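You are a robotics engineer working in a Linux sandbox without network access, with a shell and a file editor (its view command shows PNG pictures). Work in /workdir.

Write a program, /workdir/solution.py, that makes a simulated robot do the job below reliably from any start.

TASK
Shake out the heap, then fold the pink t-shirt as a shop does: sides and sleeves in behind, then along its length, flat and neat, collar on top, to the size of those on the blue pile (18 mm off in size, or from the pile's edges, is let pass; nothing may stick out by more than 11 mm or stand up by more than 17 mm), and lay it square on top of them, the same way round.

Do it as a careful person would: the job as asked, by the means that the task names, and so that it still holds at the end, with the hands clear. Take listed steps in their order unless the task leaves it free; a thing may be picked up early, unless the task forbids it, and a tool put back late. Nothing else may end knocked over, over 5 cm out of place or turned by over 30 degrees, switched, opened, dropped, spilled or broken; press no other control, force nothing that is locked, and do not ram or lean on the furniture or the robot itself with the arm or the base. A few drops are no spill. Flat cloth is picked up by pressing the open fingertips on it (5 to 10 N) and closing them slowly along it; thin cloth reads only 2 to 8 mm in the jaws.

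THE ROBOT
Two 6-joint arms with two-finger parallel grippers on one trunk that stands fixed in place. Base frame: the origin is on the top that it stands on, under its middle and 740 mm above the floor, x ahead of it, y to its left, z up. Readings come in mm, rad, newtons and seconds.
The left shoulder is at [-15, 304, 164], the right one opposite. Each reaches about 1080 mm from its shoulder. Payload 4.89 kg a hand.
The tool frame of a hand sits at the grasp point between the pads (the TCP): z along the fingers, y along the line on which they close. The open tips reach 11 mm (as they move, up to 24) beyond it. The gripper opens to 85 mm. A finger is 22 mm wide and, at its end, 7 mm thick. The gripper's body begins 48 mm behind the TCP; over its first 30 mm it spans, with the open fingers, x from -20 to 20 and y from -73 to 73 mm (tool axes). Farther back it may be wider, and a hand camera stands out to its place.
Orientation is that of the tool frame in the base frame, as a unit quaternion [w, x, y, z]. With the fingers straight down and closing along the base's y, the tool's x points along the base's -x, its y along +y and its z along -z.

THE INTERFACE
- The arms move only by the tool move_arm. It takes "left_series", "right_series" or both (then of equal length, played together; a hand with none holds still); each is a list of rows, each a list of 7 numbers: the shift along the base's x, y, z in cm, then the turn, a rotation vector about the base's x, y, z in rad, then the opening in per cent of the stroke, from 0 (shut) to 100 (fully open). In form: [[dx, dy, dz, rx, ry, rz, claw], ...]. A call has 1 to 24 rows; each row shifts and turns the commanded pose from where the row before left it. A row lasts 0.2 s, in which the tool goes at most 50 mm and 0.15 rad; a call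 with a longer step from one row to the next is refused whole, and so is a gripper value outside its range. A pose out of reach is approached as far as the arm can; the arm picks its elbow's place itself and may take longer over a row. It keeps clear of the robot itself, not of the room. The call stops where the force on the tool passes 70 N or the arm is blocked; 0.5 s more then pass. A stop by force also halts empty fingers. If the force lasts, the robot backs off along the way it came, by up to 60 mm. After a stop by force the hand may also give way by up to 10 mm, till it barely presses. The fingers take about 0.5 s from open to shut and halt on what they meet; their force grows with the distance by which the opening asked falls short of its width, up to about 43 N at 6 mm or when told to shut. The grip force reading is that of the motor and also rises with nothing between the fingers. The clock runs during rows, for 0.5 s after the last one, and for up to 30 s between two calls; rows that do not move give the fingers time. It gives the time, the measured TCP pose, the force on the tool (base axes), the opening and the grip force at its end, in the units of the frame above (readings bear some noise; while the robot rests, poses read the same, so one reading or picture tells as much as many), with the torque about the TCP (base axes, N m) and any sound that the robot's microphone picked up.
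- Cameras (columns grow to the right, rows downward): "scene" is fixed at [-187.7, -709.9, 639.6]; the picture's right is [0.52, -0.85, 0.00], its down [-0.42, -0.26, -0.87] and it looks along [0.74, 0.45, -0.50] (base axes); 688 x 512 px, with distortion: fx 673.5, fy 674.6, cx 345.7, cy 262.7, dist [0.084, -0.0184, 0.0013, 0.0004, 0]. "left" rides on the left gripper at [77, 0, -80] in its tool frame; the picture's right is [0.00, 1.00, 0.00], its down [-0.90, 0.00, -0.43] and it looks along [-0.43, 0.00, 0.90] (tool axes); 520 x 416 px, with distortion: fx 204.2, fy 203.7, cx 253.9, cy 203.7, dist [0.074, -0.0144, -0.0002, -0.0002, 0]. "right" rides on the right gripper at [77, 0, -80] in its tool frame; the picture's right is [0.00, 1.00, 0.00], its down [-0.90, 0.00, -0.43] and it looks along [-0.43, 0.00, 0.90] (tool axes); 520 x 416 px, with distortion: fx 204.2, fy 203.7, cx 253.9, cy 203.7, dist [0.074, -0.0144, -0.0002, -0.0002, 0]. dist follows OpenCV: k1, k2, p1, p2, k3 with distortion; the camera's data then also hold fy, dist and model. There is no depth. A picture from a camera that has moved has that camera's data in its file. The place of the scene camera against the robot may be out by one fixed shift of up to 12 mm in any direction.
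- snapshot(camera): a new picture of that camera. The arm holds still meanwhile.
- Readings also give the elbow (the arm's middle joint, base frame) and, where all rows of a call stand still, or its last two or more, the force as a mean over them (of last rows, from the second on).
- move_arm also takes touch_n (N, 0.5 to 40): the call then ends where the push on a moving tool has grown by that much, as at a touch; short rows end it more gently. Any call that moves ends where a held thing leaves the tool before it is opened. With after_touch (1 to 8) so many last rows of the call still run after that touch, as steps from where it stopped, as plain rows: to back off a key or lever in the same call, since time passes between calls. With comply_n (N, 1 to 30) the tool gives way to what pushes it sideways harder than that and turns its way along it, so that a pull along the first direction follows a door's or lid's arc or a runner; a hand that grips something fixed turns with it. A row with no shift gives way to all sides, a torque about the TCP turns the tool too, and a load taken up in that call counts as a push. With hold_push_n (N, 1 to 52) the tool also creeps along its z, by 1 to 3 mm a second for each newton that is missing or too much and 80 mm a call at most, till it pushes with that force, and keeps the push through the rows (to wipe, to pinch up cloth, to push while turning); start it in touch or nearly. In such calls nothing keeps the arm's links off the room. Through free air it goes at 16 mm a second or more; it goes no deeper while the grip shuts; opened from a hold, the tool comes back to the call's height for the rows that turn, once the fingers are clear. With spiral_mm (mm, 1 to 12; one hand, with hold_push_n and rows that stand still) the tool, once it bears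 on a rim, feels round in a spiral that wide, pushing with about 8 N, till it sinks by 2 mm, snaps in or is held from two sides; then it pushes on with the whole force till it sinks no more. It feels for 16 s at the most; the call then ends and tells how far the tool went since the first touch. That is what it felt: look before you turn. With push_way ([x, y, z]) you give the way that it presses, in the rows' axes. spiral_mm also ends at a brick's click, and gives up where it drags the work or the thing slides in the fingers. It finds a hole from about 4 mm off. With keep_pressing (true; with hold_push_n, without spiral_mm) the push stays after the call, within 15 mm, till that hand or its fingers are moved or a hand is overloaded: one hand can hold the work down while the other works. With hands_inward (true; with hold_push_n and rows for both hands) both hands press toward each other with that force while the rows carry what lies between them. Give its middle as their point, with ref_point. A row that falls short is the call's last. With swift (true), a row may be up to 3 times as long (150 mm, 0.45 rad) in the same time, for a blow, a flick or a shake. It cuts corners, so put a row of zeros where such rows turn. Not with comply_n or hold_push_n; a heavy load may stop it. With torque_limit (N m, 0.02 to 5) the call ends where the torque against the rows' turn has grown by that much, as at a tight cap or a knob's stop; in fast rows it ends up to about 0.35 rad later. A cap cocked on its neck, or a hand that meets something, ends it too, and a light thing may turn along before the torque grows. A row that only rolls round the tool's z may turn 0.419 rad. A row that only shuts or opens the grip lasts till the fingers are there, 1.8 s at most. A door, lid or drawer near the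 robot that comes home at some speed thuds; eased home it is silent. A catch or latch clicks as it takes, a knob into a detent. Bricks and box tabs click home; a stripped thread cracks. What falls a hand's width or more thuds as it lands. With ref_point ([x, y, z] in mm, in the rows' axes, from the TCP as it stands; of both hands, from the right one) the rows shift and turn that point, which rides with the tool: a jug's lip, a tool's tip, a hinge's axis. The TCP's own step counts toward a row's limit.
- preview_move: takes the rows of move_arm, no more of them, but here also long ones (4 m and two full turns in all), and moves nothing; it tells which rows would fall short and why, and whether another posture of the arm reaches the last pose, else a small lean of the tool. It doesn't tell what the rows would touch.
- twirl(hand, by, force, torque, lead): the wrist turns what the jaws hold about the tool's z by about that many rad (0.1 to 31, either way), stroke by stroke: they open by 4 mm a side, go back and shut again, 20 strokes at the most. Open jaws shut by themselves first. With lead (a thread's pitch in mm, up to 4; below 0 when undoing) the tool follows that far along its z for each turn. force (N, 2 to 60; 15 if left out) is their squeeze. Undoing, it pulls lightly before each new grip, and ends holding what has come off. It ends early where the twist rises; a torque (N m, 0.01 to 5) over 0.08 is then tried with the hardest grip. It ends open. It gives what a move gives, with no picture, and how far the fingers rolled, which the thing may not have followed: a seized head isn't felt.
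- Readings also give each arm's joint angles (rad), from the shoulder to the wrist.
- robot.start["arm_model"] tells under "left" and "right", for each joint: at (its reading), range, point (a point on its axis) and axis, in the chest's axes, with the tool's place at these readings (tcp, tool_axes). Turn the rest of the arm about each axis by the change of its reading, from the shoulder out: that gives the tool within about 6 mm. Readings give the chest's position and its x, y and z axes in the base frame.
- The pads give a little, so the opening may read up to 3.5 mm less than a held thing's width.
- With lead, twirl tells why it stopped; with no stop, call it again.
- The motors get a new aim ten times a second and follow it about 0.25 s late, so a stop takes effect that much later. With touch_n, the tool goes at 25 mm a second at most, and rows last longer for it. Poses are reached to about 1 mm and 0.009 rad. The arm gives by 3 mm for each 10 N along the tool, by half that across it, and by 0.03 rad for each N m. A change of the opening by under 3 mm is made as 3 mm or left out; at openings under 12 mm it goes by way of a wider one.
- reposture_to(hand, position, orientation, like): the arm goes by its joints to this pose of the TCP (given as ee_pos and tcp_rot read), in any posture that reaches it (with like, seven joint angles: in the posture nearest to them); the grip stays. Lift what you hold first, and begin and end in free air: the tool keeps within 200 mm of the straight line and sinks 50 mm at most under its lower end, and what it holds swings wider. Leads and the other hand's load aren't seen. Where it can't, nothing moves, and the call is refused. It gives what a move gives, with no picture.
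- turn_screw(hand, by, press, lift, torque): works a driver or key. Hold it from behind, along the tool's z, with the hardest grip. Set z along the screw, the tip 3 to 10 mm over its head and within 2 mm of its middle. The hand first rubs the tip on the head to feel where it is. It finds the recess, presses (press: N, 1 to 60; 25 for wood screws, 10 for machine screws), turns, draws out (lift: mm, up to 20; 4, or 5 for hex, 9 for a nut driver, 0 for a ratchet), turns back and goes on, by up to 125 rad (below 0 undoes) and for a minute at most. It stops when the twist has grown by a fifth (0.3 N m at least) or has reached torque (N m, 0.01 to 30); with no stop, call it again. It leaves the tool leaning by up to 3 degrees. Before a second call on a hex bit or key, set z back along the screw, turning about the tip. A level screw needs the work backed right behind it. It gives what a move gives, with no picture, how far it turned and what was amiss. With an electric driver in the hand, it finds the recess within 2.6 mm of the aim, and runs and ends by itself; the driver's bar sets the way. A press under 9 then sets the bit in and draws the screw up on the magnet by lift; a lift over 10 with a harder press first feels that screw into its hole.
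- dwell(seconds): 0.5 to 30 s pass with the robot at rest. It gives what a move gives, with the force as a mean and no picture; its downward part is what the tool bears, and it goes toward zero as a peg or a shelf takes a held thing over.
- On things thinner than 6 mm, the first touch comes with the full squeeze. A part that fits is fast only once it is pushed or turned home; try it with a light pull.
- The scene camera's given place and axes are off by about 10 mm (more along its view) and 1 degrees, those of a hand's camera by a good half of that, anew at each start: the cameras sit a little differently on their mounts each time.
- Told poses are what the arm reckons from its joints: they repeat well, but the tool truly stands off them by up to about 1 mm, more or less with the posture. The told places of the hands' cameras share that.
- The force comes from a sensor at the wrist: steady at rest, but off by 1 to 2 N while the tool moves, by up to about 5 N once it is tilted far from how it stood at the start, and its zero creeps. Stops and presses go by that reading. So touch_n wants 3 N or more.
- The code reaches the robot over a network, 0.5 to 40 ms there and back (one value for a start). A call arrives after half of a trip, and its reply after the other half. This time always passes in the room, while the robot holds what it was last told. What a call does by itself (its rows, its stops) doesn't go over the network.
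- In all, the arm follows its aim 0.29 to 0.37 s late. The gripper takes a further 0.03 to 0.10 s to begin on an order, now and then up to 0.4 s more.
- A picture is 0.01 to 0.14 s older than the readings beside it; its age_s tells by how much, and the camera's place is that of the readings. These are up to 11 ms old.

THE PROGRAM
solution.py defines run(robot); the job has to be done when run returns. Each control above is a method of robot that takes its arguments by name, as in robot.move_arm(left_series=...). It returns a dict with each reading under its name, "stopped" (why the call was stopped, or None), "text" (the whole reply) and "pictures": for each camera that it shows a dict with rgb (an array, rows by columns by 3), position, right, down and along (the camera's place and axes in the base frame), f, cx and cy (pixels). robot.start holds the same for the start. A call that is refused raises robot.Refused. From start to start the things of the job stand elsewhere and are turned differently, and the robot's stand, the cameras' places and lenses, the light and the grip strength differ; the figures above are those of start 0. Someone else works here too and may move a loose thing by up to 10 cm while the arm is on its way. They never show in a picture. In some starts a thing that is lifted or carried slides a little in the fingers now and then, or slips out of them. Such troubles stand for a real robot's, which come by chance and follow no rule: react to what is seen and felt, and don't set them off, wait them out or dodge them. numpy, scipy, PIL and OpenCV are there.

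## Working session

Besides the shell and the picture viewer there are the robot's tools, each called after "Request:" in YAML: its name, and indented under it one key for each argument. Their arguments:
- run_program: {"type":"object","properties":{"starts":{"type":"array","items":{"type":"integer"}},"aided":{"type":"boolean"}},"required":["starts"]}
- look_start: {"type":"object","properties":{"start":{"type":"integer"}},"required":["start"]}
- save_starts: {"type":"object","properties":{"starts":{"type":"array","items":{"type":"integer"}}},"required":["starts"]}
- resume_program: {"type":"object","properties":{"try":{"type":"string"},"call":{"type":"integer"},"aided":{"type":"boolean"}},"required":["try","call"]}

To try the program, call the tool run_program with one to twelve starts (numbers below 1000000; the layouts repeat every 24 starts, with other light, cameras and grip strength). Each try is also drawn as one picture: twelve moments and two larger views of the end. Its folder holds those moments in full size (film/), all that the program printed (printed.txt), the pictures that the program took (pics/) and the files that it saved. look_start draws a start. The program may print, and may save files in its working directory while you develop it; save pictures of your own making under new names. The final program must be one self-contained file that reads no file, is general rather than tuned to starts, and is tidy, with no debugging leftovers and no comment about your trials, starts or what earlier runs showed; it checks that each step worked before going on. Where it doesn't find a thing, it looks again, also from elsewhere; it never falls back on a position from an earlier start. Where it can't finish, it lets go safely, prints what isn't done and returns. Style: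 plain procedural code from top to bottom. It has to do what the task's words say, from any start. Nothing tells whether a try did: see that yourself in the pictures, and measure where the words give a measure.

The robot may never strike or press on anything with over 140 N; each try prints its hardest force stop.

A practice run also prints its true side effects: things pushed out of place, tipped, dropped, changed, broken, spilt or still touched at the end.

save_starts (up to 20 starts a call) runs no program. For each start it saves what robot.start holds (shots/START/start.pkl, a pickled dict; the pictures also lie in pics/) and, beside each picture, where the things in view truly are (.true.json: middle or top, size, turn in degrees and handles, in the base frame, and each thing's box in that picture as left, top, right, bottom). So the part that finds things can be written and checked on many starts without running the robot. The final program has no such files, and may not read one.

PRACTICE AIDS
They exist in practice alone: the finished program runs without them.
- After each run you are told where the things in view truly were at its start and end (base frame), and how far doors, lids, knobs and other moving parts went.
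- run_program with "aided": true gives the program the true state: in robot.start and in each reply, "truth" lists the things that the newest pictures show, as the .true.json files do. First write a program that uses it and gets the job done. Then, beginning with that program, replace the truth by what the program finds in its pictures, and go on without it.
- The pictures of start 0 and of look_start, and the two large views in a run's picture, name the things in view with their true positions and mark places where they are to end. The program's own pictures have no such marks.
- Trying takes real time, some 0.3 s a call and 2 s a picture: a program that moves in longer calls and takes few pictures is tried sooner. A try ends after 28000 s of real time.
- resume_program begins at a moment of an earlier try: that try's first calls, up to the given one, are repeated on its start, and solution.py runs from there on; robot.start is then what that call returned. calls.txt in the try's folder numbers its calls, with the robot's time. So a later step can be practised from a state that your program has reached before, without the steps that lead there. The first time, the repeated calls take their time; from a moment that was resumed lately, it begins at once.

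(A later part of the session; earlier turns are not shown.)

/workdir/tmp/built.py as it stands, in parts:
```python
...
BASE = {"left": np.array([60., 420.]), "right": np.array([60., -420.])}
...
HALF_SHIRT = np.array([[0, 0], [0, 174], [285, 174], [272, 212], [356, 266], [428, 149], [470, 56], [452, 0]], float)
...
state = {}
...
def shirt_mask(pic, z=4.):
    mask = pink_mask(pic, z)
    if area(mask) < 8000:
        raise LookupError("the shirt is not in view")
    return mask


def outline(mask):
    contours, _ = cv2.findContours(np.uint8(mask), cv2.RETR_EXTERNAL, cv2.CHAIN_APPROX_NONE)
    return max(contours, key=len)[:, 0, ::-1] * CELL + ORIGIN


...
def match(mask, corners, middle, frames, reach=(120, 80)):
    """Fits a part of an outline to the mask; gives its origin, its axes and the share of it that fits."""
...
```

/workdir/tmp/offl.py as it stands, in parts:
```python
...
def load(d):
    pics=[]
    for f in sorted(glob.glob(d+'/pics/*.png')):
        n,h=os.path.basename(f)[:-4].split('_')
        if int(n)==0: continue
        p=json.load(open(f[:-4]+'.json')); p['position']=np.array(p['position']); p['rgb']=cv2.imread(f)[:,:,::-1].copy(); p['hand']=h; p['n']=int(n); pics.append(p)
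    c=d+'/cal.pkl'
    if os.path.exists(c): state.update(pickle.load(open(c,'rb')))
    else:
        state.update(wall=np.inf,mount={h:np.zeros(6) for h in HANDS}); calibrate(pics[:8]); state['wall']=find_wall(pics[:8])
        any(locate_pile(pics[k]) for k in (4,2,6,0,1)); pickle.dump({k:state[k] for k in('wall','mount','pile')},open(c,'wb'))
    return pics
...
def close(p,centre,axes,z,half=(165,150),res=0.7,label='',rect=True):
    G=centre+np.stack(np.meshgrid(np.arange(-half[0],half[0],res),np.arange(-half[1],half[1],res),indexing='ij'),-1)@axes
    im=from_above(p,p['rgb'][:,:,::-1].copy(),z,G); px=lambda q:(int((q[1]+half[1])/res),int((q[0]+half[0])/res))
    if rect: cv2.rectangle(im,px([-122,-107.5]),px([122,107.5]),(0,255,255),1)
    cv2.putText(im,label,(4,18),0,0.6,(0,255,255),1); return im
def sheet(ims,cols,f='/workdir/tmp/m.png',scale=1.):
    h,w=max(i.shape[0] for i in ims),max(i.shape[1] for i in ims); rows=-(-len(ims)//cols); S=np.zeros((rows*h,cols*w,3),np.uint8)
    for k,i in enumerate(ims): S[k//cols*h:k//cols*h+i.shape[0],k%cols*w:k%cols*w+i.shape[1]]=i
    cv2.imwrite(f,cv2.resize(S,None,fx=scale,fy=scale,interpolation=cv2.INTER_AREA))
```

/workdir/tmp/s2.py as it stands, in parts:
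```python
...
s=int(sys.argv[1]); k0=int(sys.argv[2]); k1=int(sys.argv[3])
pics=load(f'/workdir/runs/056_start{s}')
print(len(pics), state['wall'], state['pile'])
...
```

View /workdir/tmp/m52.png

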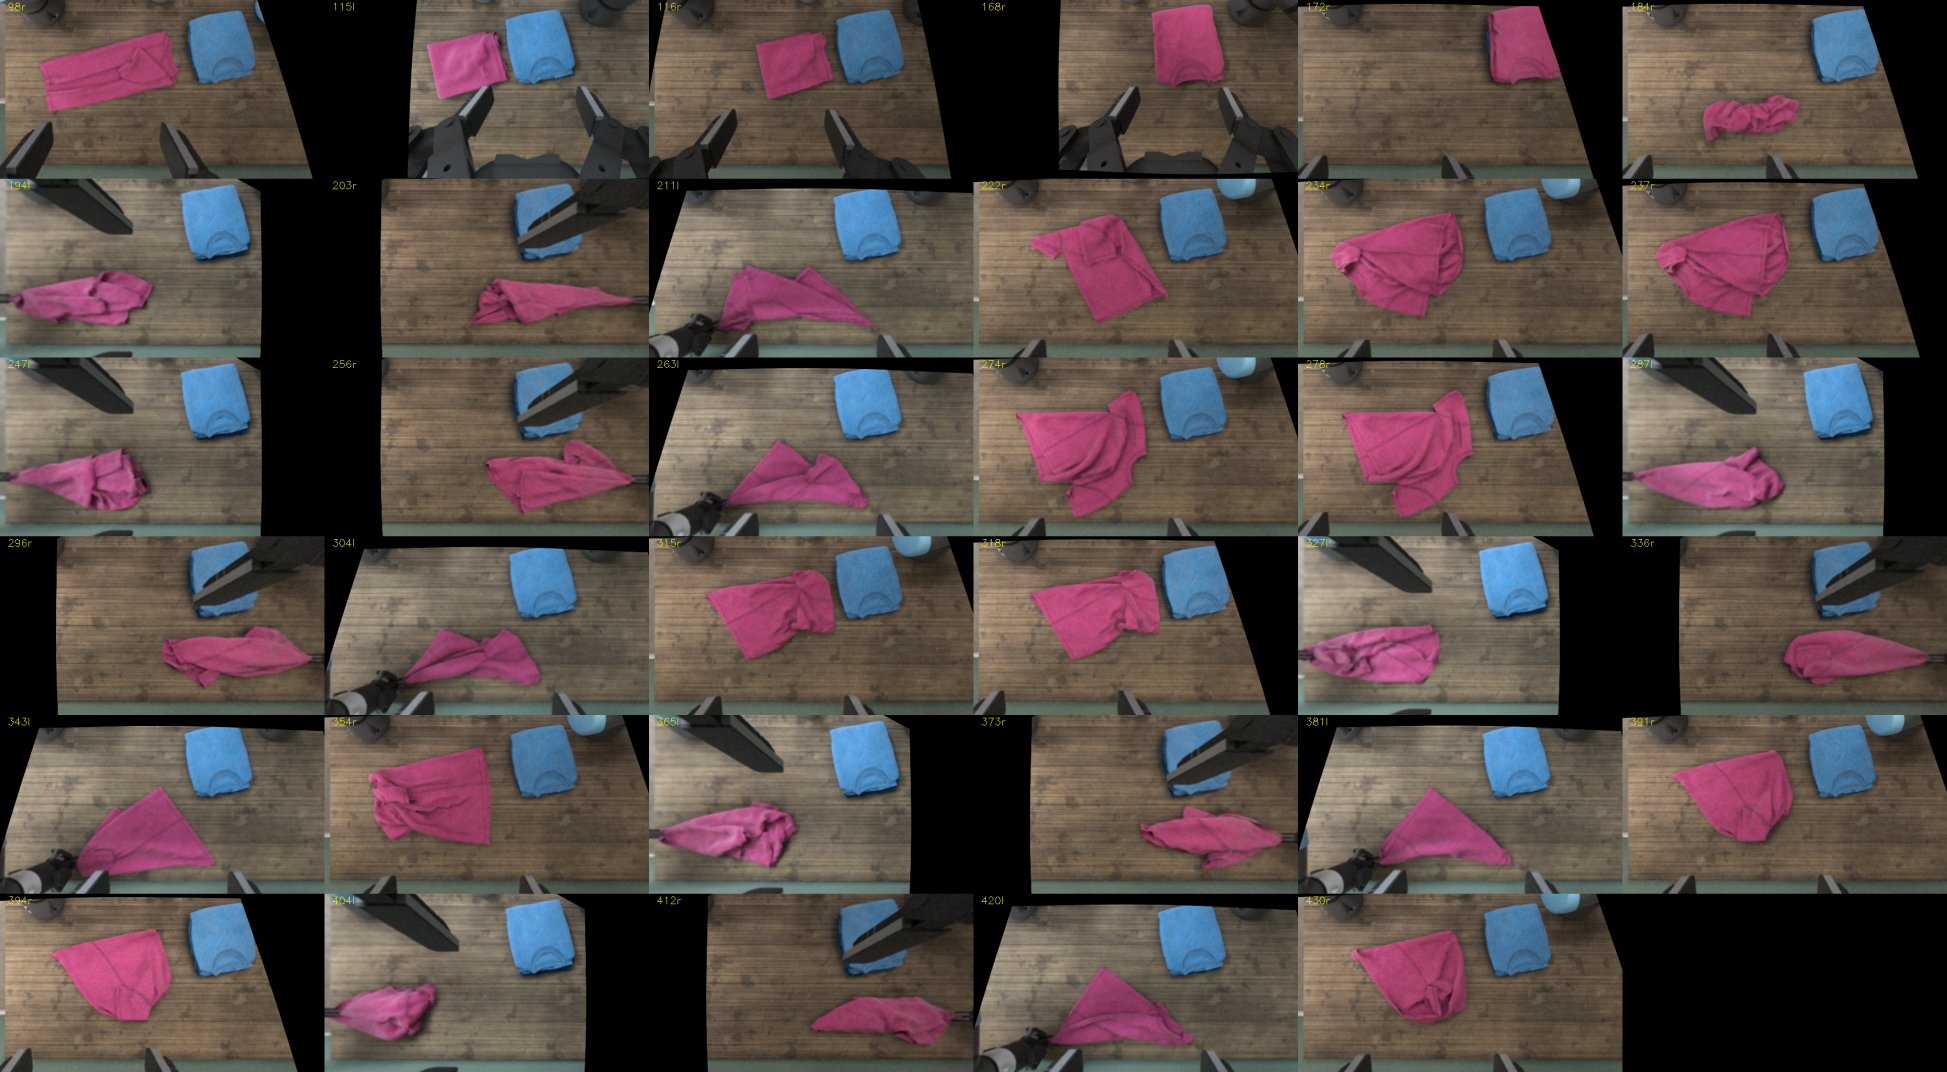

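View /workdir/tmp/m64.png

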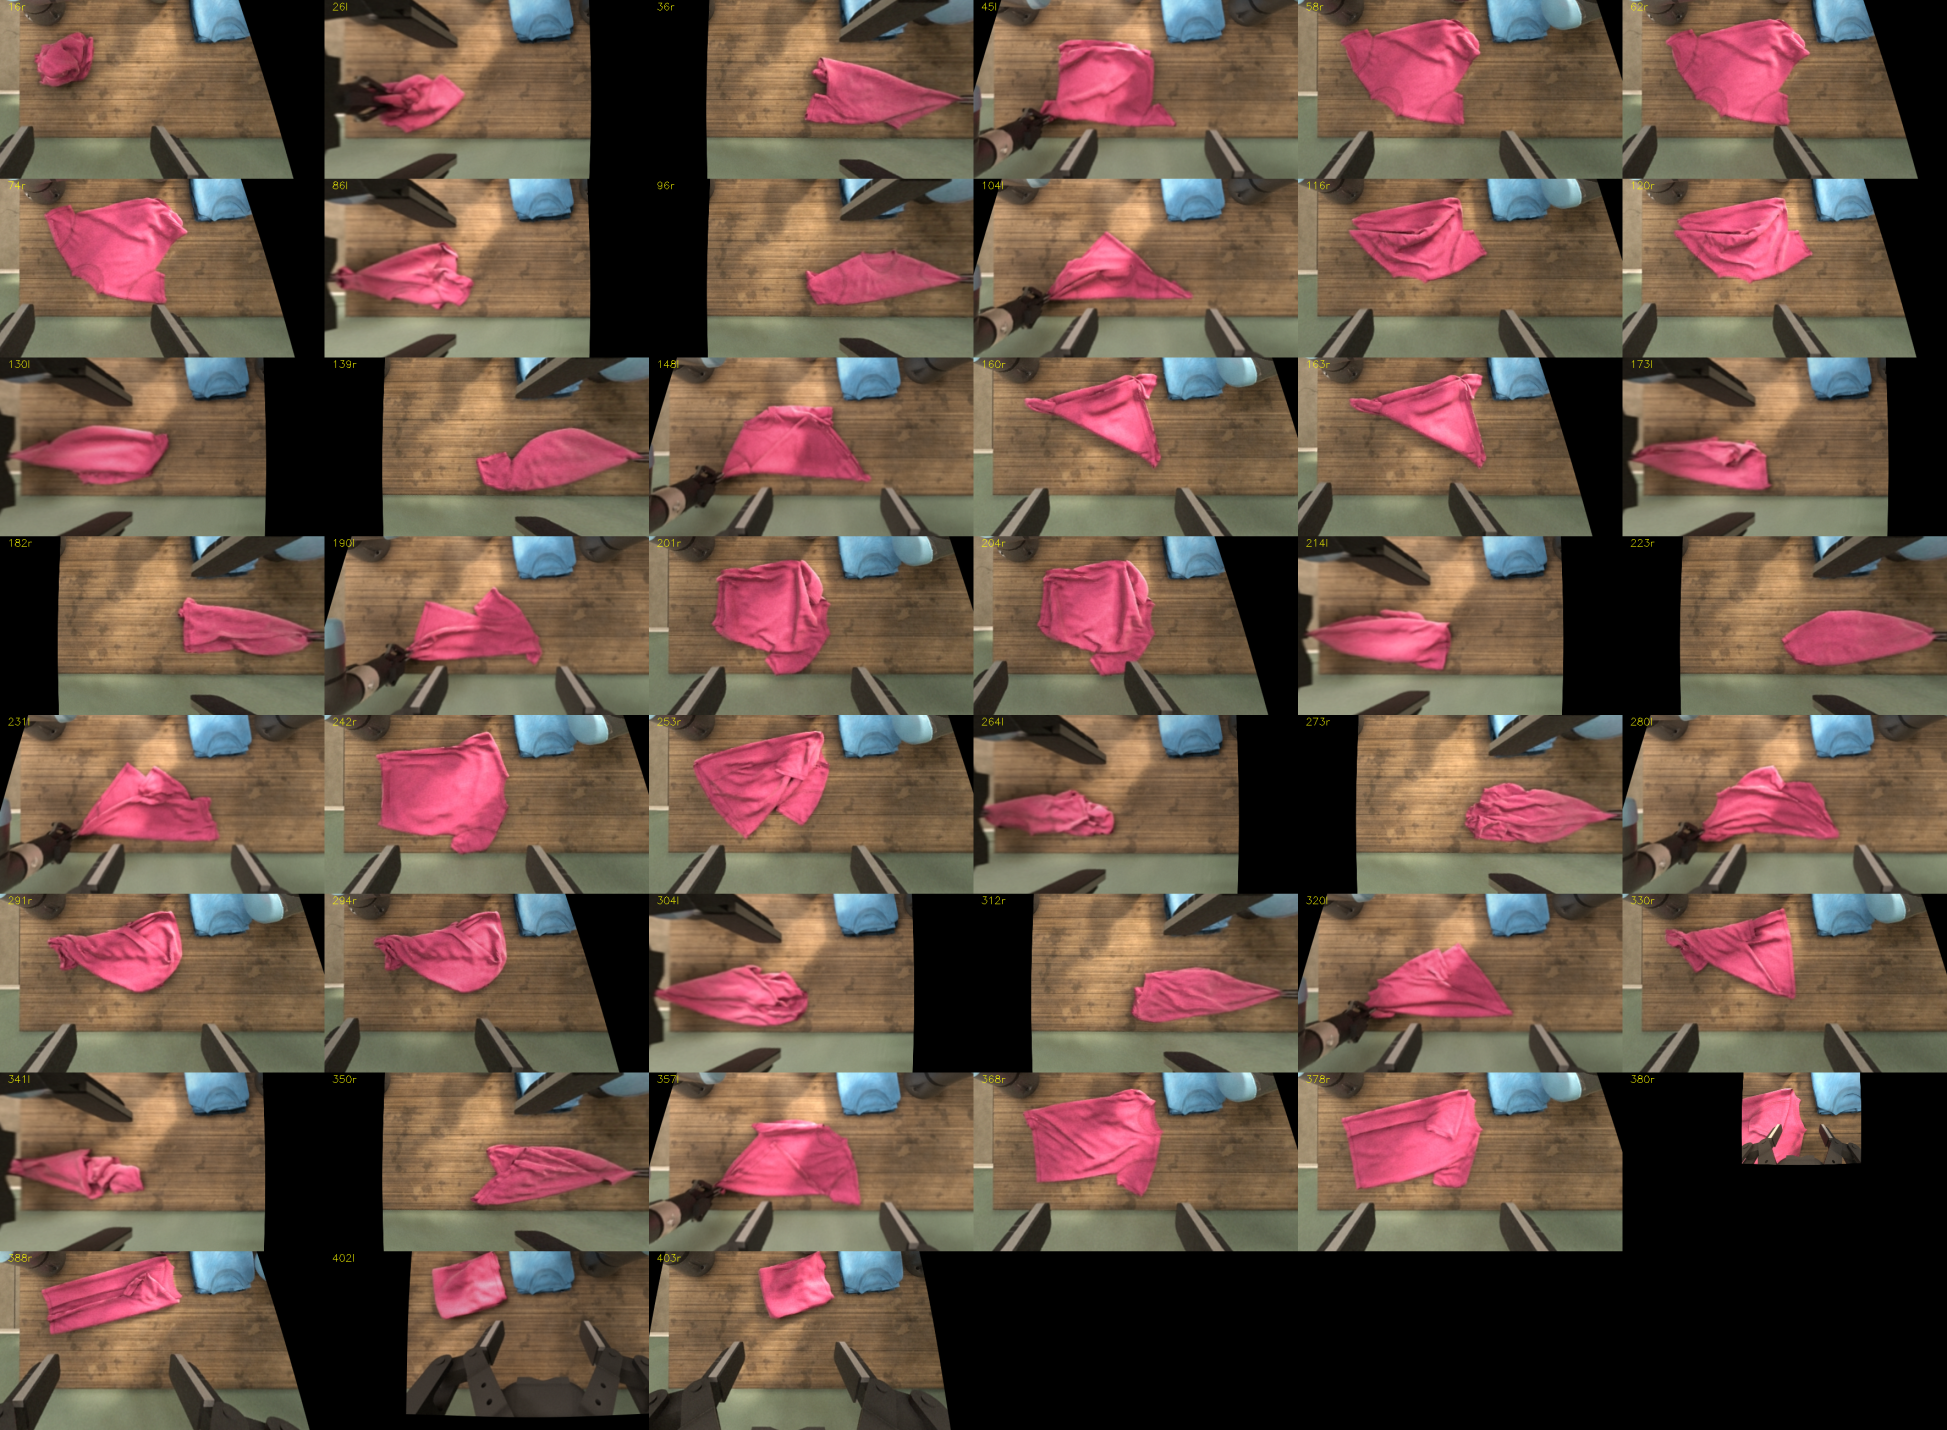

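```bash
cd /workdir/tmp; cat > s3.py <<'E'
from offl import *
ims=[]
for d in ('056_start49','051_start25','051_start31','056_start50'):
    pics=load(f'/workdir/runs/{d}')
    c,a=state['pile']; print(d,c,a[0].round(3)*100, (BASE['left']-c)@a.T)
    m=shirt_mask(pics[-1],56.); o=outline(m); dd=np.linalg.norm(o-BASE['left'],axis=1); print(dd.min(), (o[dd.argmin()]-c)@a.T)
    im=pics[-1]['rgb'][:,:,::-1]
    ims.append(cv2.resize(im[0:260,130:480],None,fx=2.6,fy=2.6,interpolation=cv2.INTER_CUBIC))
sheet(ims,2)
E
python3 s3.py; tail -5 ../runs/056_start49/calls.txt | cut -c1-300
```

```text
056_start49 [203.8 218.4] [ 96.5 -26.3] [-191.8  156.7]
102.2154587134451 [-118.5   85.5]
051_start25 [204.2 217.4] [ 96.2 -27.4] [-194.2  155.3]
101.54801819828883 [-118.7   87.4]
051_start31 [200.1 204.5] [ 98.1 -19.5] [-179.5  184. ]
102.15674231297707 [-121.9   99.6]
056_start50 [193.8 188.6] [ 93.9 -34.4] [-205.2  171.3]
120.06664815842908 [-113.1   94.3]
147 251.1 s preview_move
148 251.1 s preview_move
149 253.1 s move_arm
150 254.6 s move_arm
151 254.6 s snapshot
```

View /workdir/tmp/m.png

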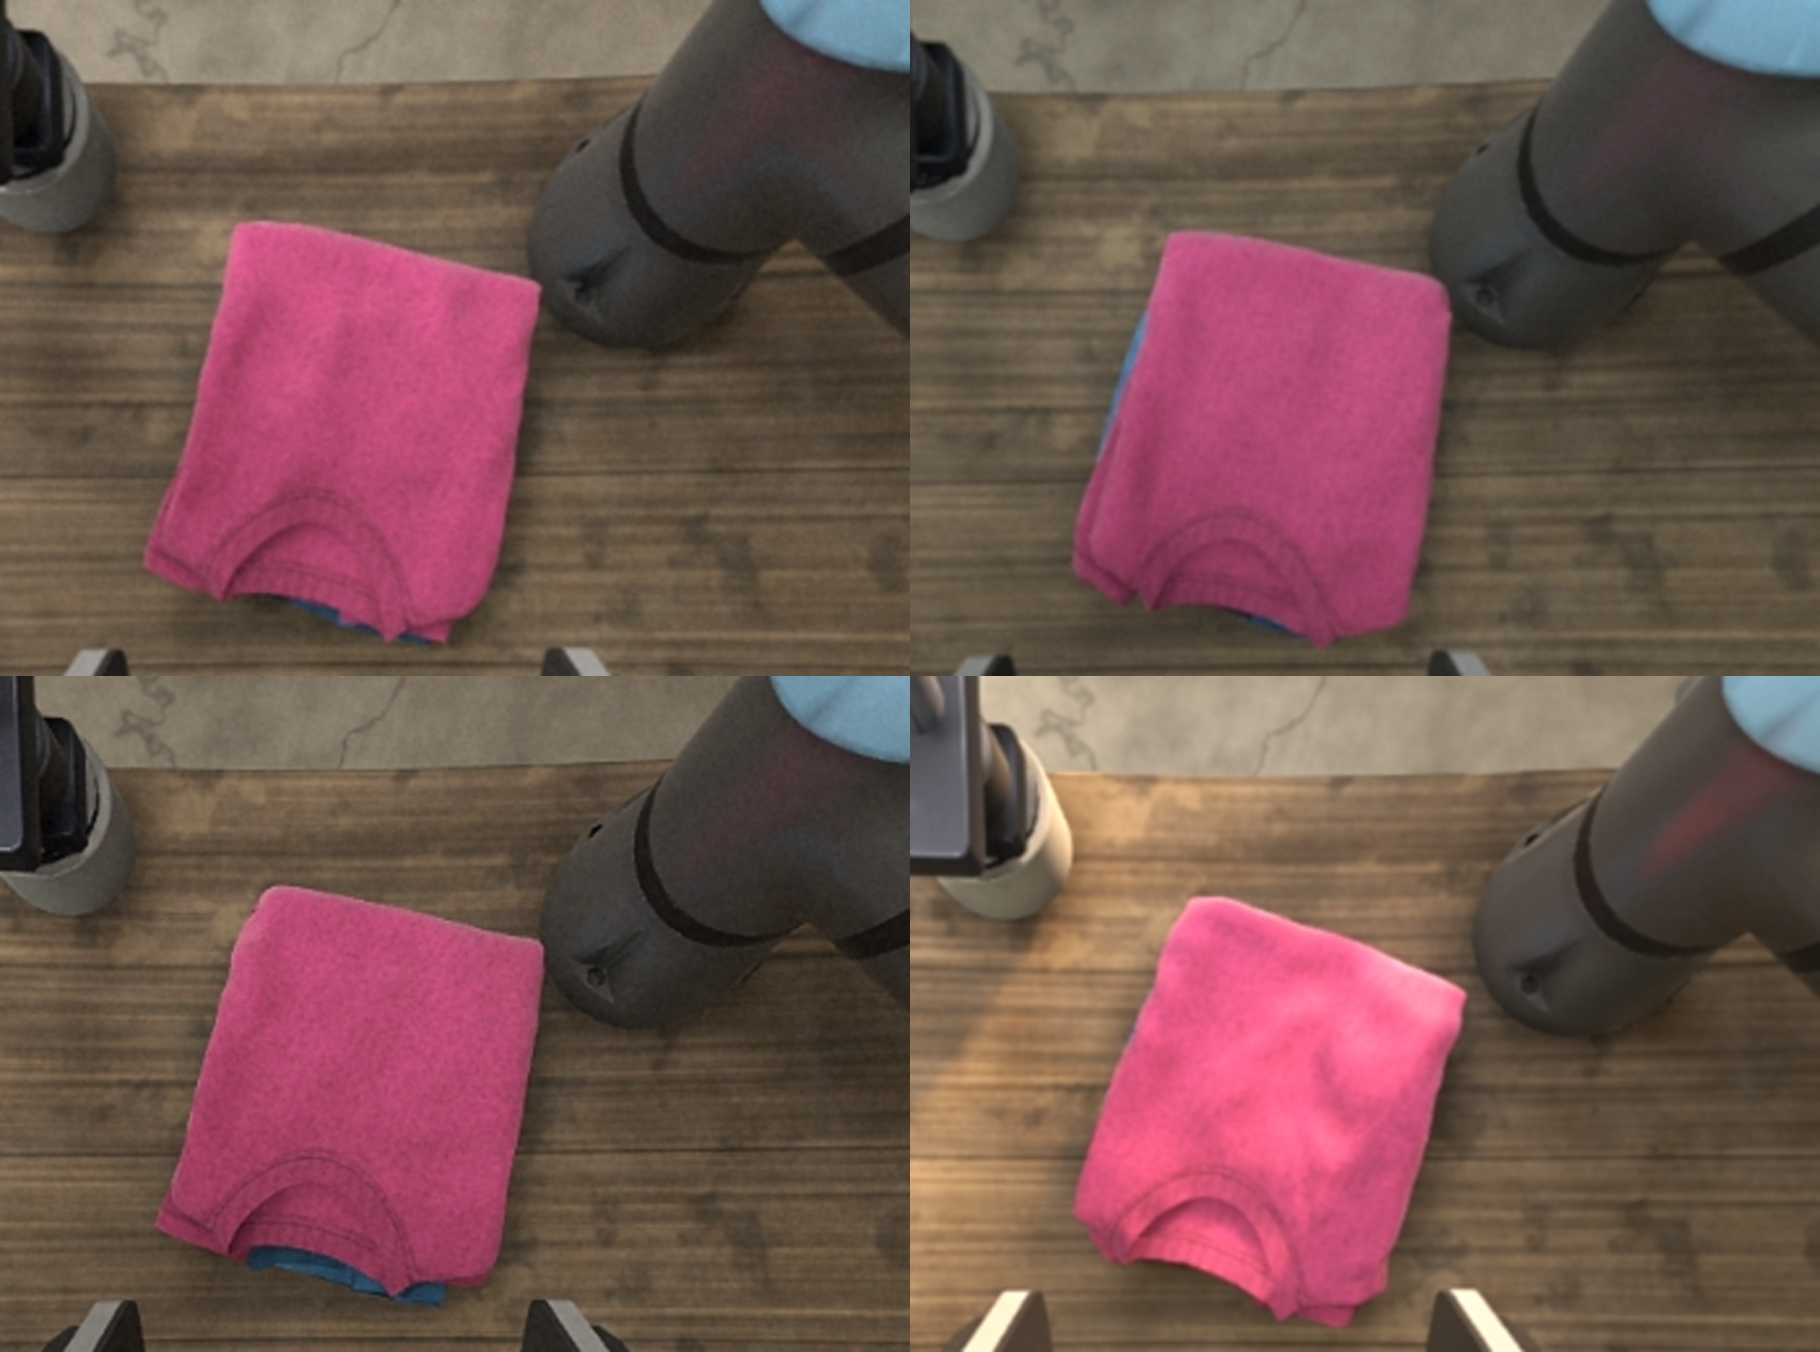

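View /workdir/runs/056_start49/film.png

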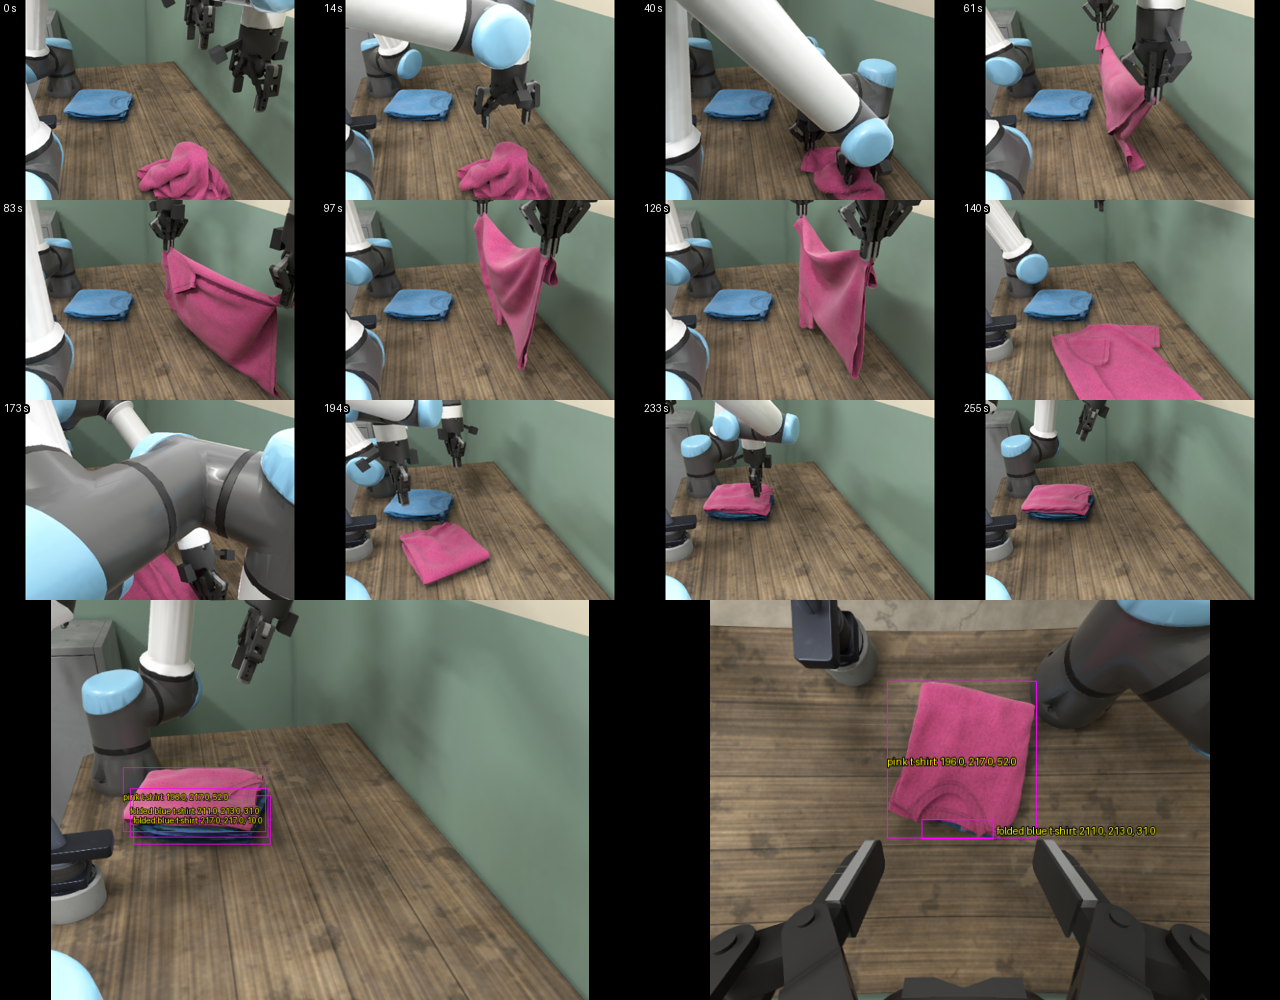

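```bash
cd /workdir/tmp; cat > s4.py <<'E'
from offl import *
ims=[]
for s in (49,50,53,56,59,60,66,67,69,71):
    d=f'/workdir/runs/056_start{s}'; cal=pickle.load(open(d+'/cal.pkl','rb')); print(s,s%24,cal['wall'],cal['pile'][0],np.degrees(np.arctan2(*cal['pile'][1][0][::-1])).round(1))
    im=cv2.imread(d+'/film.png')
    c=cv2.resize(im[740:880,60:420],None,fx=1.8,fy=1.8,interpolation=cv2.INTER_CUBIC); cv2.putText(c,str(s),(4,18),0,0.6,(0,255,255),1); ims.append(c)
sheet(ims,3)
E
python3 s4.py; ls /workdir/shots | head -30; cat /workdir/shots/1/pics/*scene.true.json | head -60
```

```text
49 1 644.0 [203.8 218.4] -15.2
50 2 642.0 [193.8 188.6] -20.1
53 5 594.0 [149.2 201.8] 3.4
56 8 644.0 [164.2 173.8] 0.0
59 11 644.0 [183.  196.4] -19.7
60 12 644.0 [196.1 168.5] 11.8
66 18 642.0 [215.8 153.6] 18.4
67 19 644.0 [185.9 189.9] -6.2
69 21 594.0 [148.5 190. ] -6.3
71 23 542.0 [115.7 202.3] -4.6
0
1
10
11
12
13
14
15
16
17
18
19
2
20
21
22
23
3
4
5
6
7
8
9
{"time_s": 0.0, "things": [{"name": "pink t-shirt", "centre": [393.0, -245.0, 35.0], "corners": [[282.0, -182.0, 4.0], [370.0, -347.0, 6.0], [499.0, -304.0, 7.0], [428.0, -159.0, 10.0]], "top_z": 128.0, "own_corners": [[313.0, -244.0, 2.0], [388.0, -223.0, 1.0], [414.0, -343.0, 1.0], [330.0, -175.0, 3.0]], "lies_open": 0.17, "neck": [488.0, -294.0, 2.0], "box": [292, 317, 515, 492]}]}
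```

View /workdir/tmp/m.png

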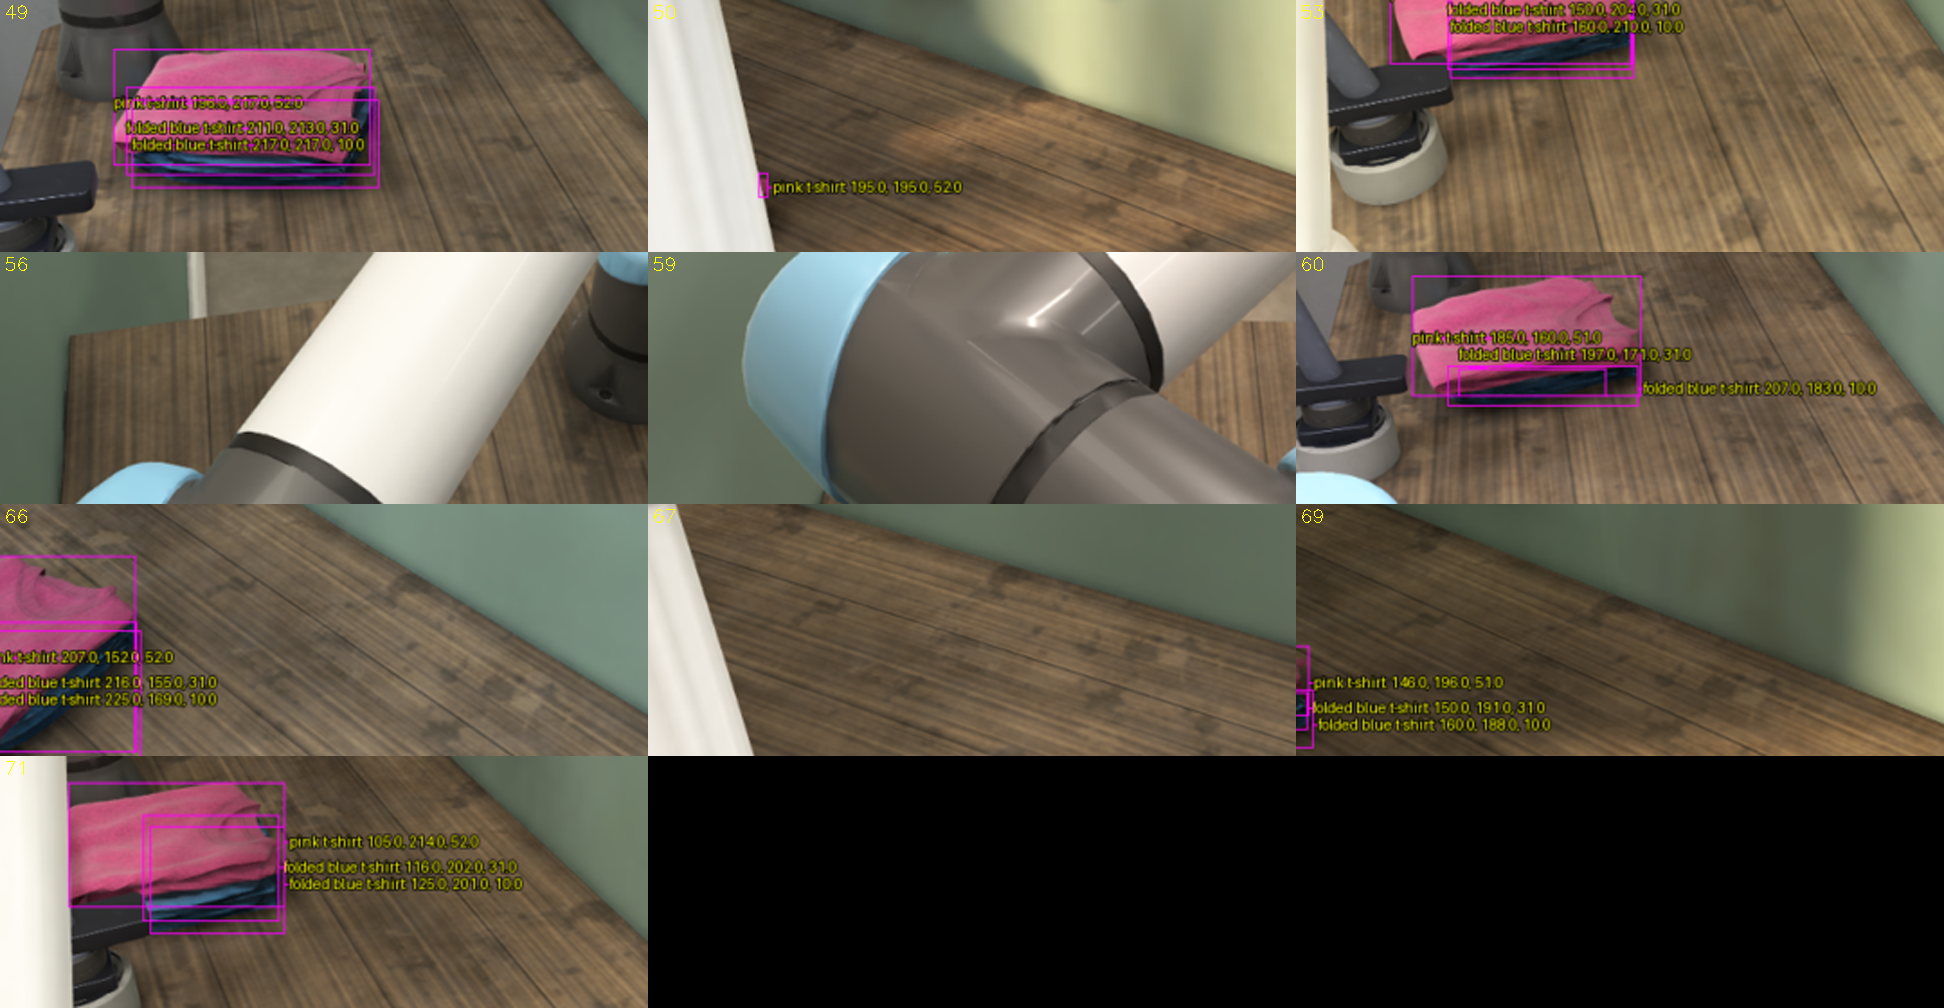

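```bash
cd /workdir/tmp; cat > s5.py <<'E'
from offl import *
ims=[]
for s,ns in ((52,(211,222,234,263,274,304,315,343,354,381,391,420,430)),(64,(104,116,148,160,190,201,231,242,253,280,291))):
    pics=load(f'/workdir/runs/056_start{s}')
    for p in pics:
        if p['n'] in ns: ims.append(close(p,np.array([state['wall']-260,-120.]),np.eye(2),4.,(250,350),1.5,f"{s} {p['n']}",False))
sheet(ims,4,scale=1)
E
python3 s5.py
```

```text
(no output)
```

View /workdir/tmp/m.png

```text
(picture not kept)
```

```bash
cd /workdir/tmp; cat > s6.py <<'E'
from offl import *
ims=[]
for s in (59,71,66,60):
    pics=load(f'/workdir/runs/056_start{s}')
    for k,p in enumerate(pics[8:],8):
        diag = p['hand']=='left' and abs(p['position'][1]-60)<15 and p['position'][2]>480
        flat = p['hand']=='right' and abs(p['position'][1]+70)<8 and p['position'][2]>520
        if diag or flat: ims.append(close(p,np.array([state['wall']-260,-120.]),np.eye(2),4.,(250,350),2.3,f"{s} {p['n']}{'D' if diag else ''}",False))
print(len(ims))
sheet(ims,6,scale=1)
E
python3 s6.py
```

```text
43
```

View /workdir/tmp/m.png

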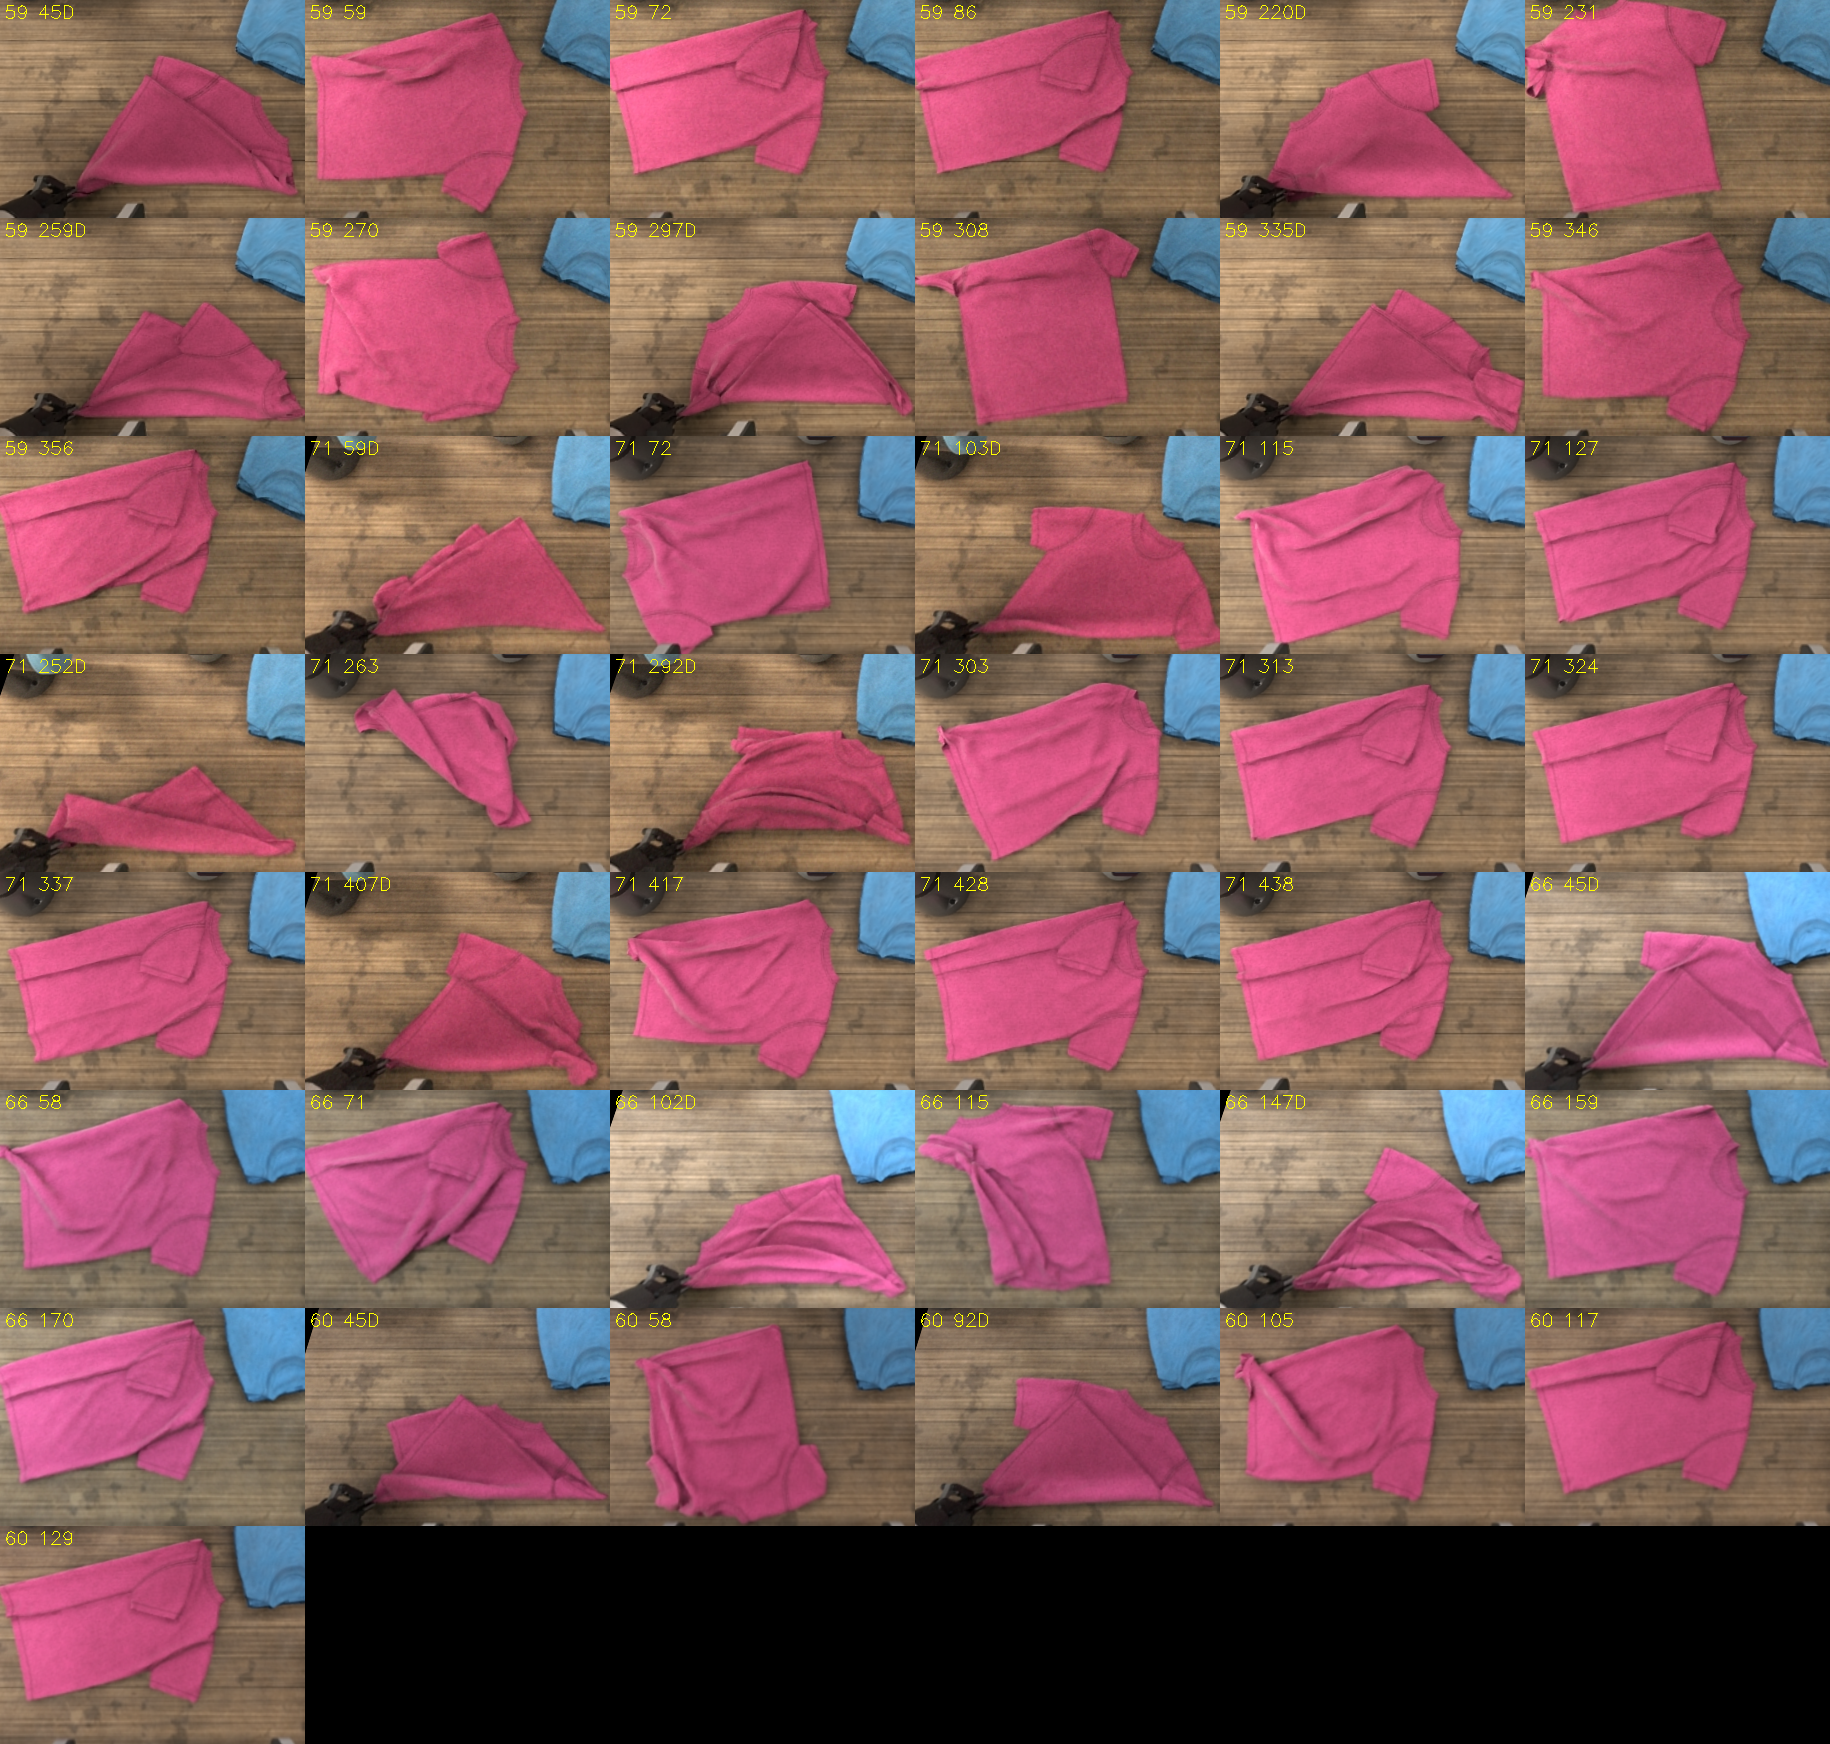

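```bash
cd /workdir/tmp; ls ../runs | tail -42 | tr '\n' ' '; cat > s7.py <<'E'
from offl import *
import time
# collect the pictures a retry starts from
S=[]
for d in sorted(glob.glob('/workdir/runs/0[45]*_start*')):
    if not os.path.exists(d+'/printed.txt'): continue
    t=open(d+'/printed.txt').read()
    if 'failed at shaking' not in t and 'UNDONE shaking' not in t: continue
    try: pics=load(d)
    except Exception as e: print(d,'ERR',e); continue
    n=0
    for k,p in enumerate(pics[9:],9):
        flat = p['hand']=='right' and abs(p['position'][1]+70)<8 and p['position'][2]>520
        nxt = pics[k+1] if k+1<len(pics) else None
        if flat and (nxt is None or abs(nxt['position'][1]+240)<8 or nxt['hand']=='left'):
            im=close(p,np.array([state['wall']-260,-120.]),np.eye(2),4.,(300,400),2.5,f"{d[-11:]} {p['n']}",False)
            S.append((d,p['n'],state['wall'],state['pile'],shirt_mask(p),im)); n+=1
    print(d,n)
pickle.dump(S,open('retry.pkl','wb')); print(len(S))
E
time python3 s7.py; grep -n -B3 -A3 "" /dev/null; sed -n '395,410p' ../runs/056_start64/calls.txt | cut -c1-200
```

```text
045_start11 045_start16 045_start22 045_start7 046_start22 047_start11 048_start11 049_start11 050_start0 050_start1 050_start14 050_start16 050_start17 050_start2 050_start22 050_start23 050_start3 050_start6 050_start7 050_start9 051_start25 051_start27 051_start31 051_start33 051_start38 051_start46 052_start25 053_start46 054_start46 055_start46 056_start49 056_start50 056_start52 056_start53 056_start56 056_start59 056_start60 056_start64 056_start66 056_start67 056_start69 056_start71 /workdir/runs/050_start1 0
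/workdir/runs/050_start22 0
/workdir/runs/050_start3 3
/workdir/runs/051_start25 2
/workdir/runs/056_start52 6
/workdir/runs/056_start56 0
/workdir/runs/056_start59 3
/workdir/runs/056_start60 1
/workdir/runs/056_start64 7
/workdir/runs/056_start66 2
/workdir/runs/056_start71 2
26
real	0m6.159s
user	0m6.577s
sys	0m0.462s
```

```bash
cd /workdir/tmp; cat > s8.py <<'E'
from offl import *
import time
S=pickle.load(open('retry.pkl','rb')); ims=[]
for d,n,wall,pile,mask,im in S:
    state.update(wall=wall,pile=pile); t=time.time()
    frames=[(a,side) for side in (1,-1) for a in np.arange(0,2*np.pi,0.07)]
    o,a,share=match(mask,np.vstack([[0,50],HALF_SHIRT[1:-1]]),np.array([240.,0]),frames,(96,96))
    px=lambda q:(int((q[1]+120+400)/2.5),int((q[0]-wall+260+300)/2.5))
    im=im.copy(); P=o+HALF_SHIRT@a
    cv2.polylines(im,[np.int32([px(q) for q in P])],False,(0,255,0),1)
    cv2.putText(im,f'{share:.2f}',(4,40),0,0.7,(255,255,255),2); ims.append(im)
print(time.time()-t)
sheet(ims,6)
E
python3 s8.py; cat ../runs/056_start64/calls.txt | tail -32 | tr '\n' ';'
```

```text
0.2565474510192871
325 740.8 s move_arm;326 743.4 s move_arm;327 746.5 s move_arm;328 748.7 s move_arm;329 750.5 s move_arm;330 752.8 s move_arm;331 752.8 s snapshot;332 754.5 s move_arm;333 754.5 s snapshot;334 757.3 s move_arm;335 758.3 s move_arm;336 761.8 s move_arm;337 765.1 s move_arm;338 768.1 s move_arm;339 770.4 s move_arm;340 770.4 s snapshot;341 773.9 s move_arm;342 773.9 s preview_move;343 776.4 s move_arm;344 777.5 s move_arm;345 780.9 s move_arm;346 782.3 s move_arm;347 783.4 s move_arm;348 790.2 s move_arm;349 793.2 s move_arm;350 794.5 s move_arm;351 796.1 s move_arm;352 797.3 s move_arm;353 800.2 s move_arm;354 800.2 s snapshot;355 800.3 s snapshot;356 802.4 s move_arm;
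```

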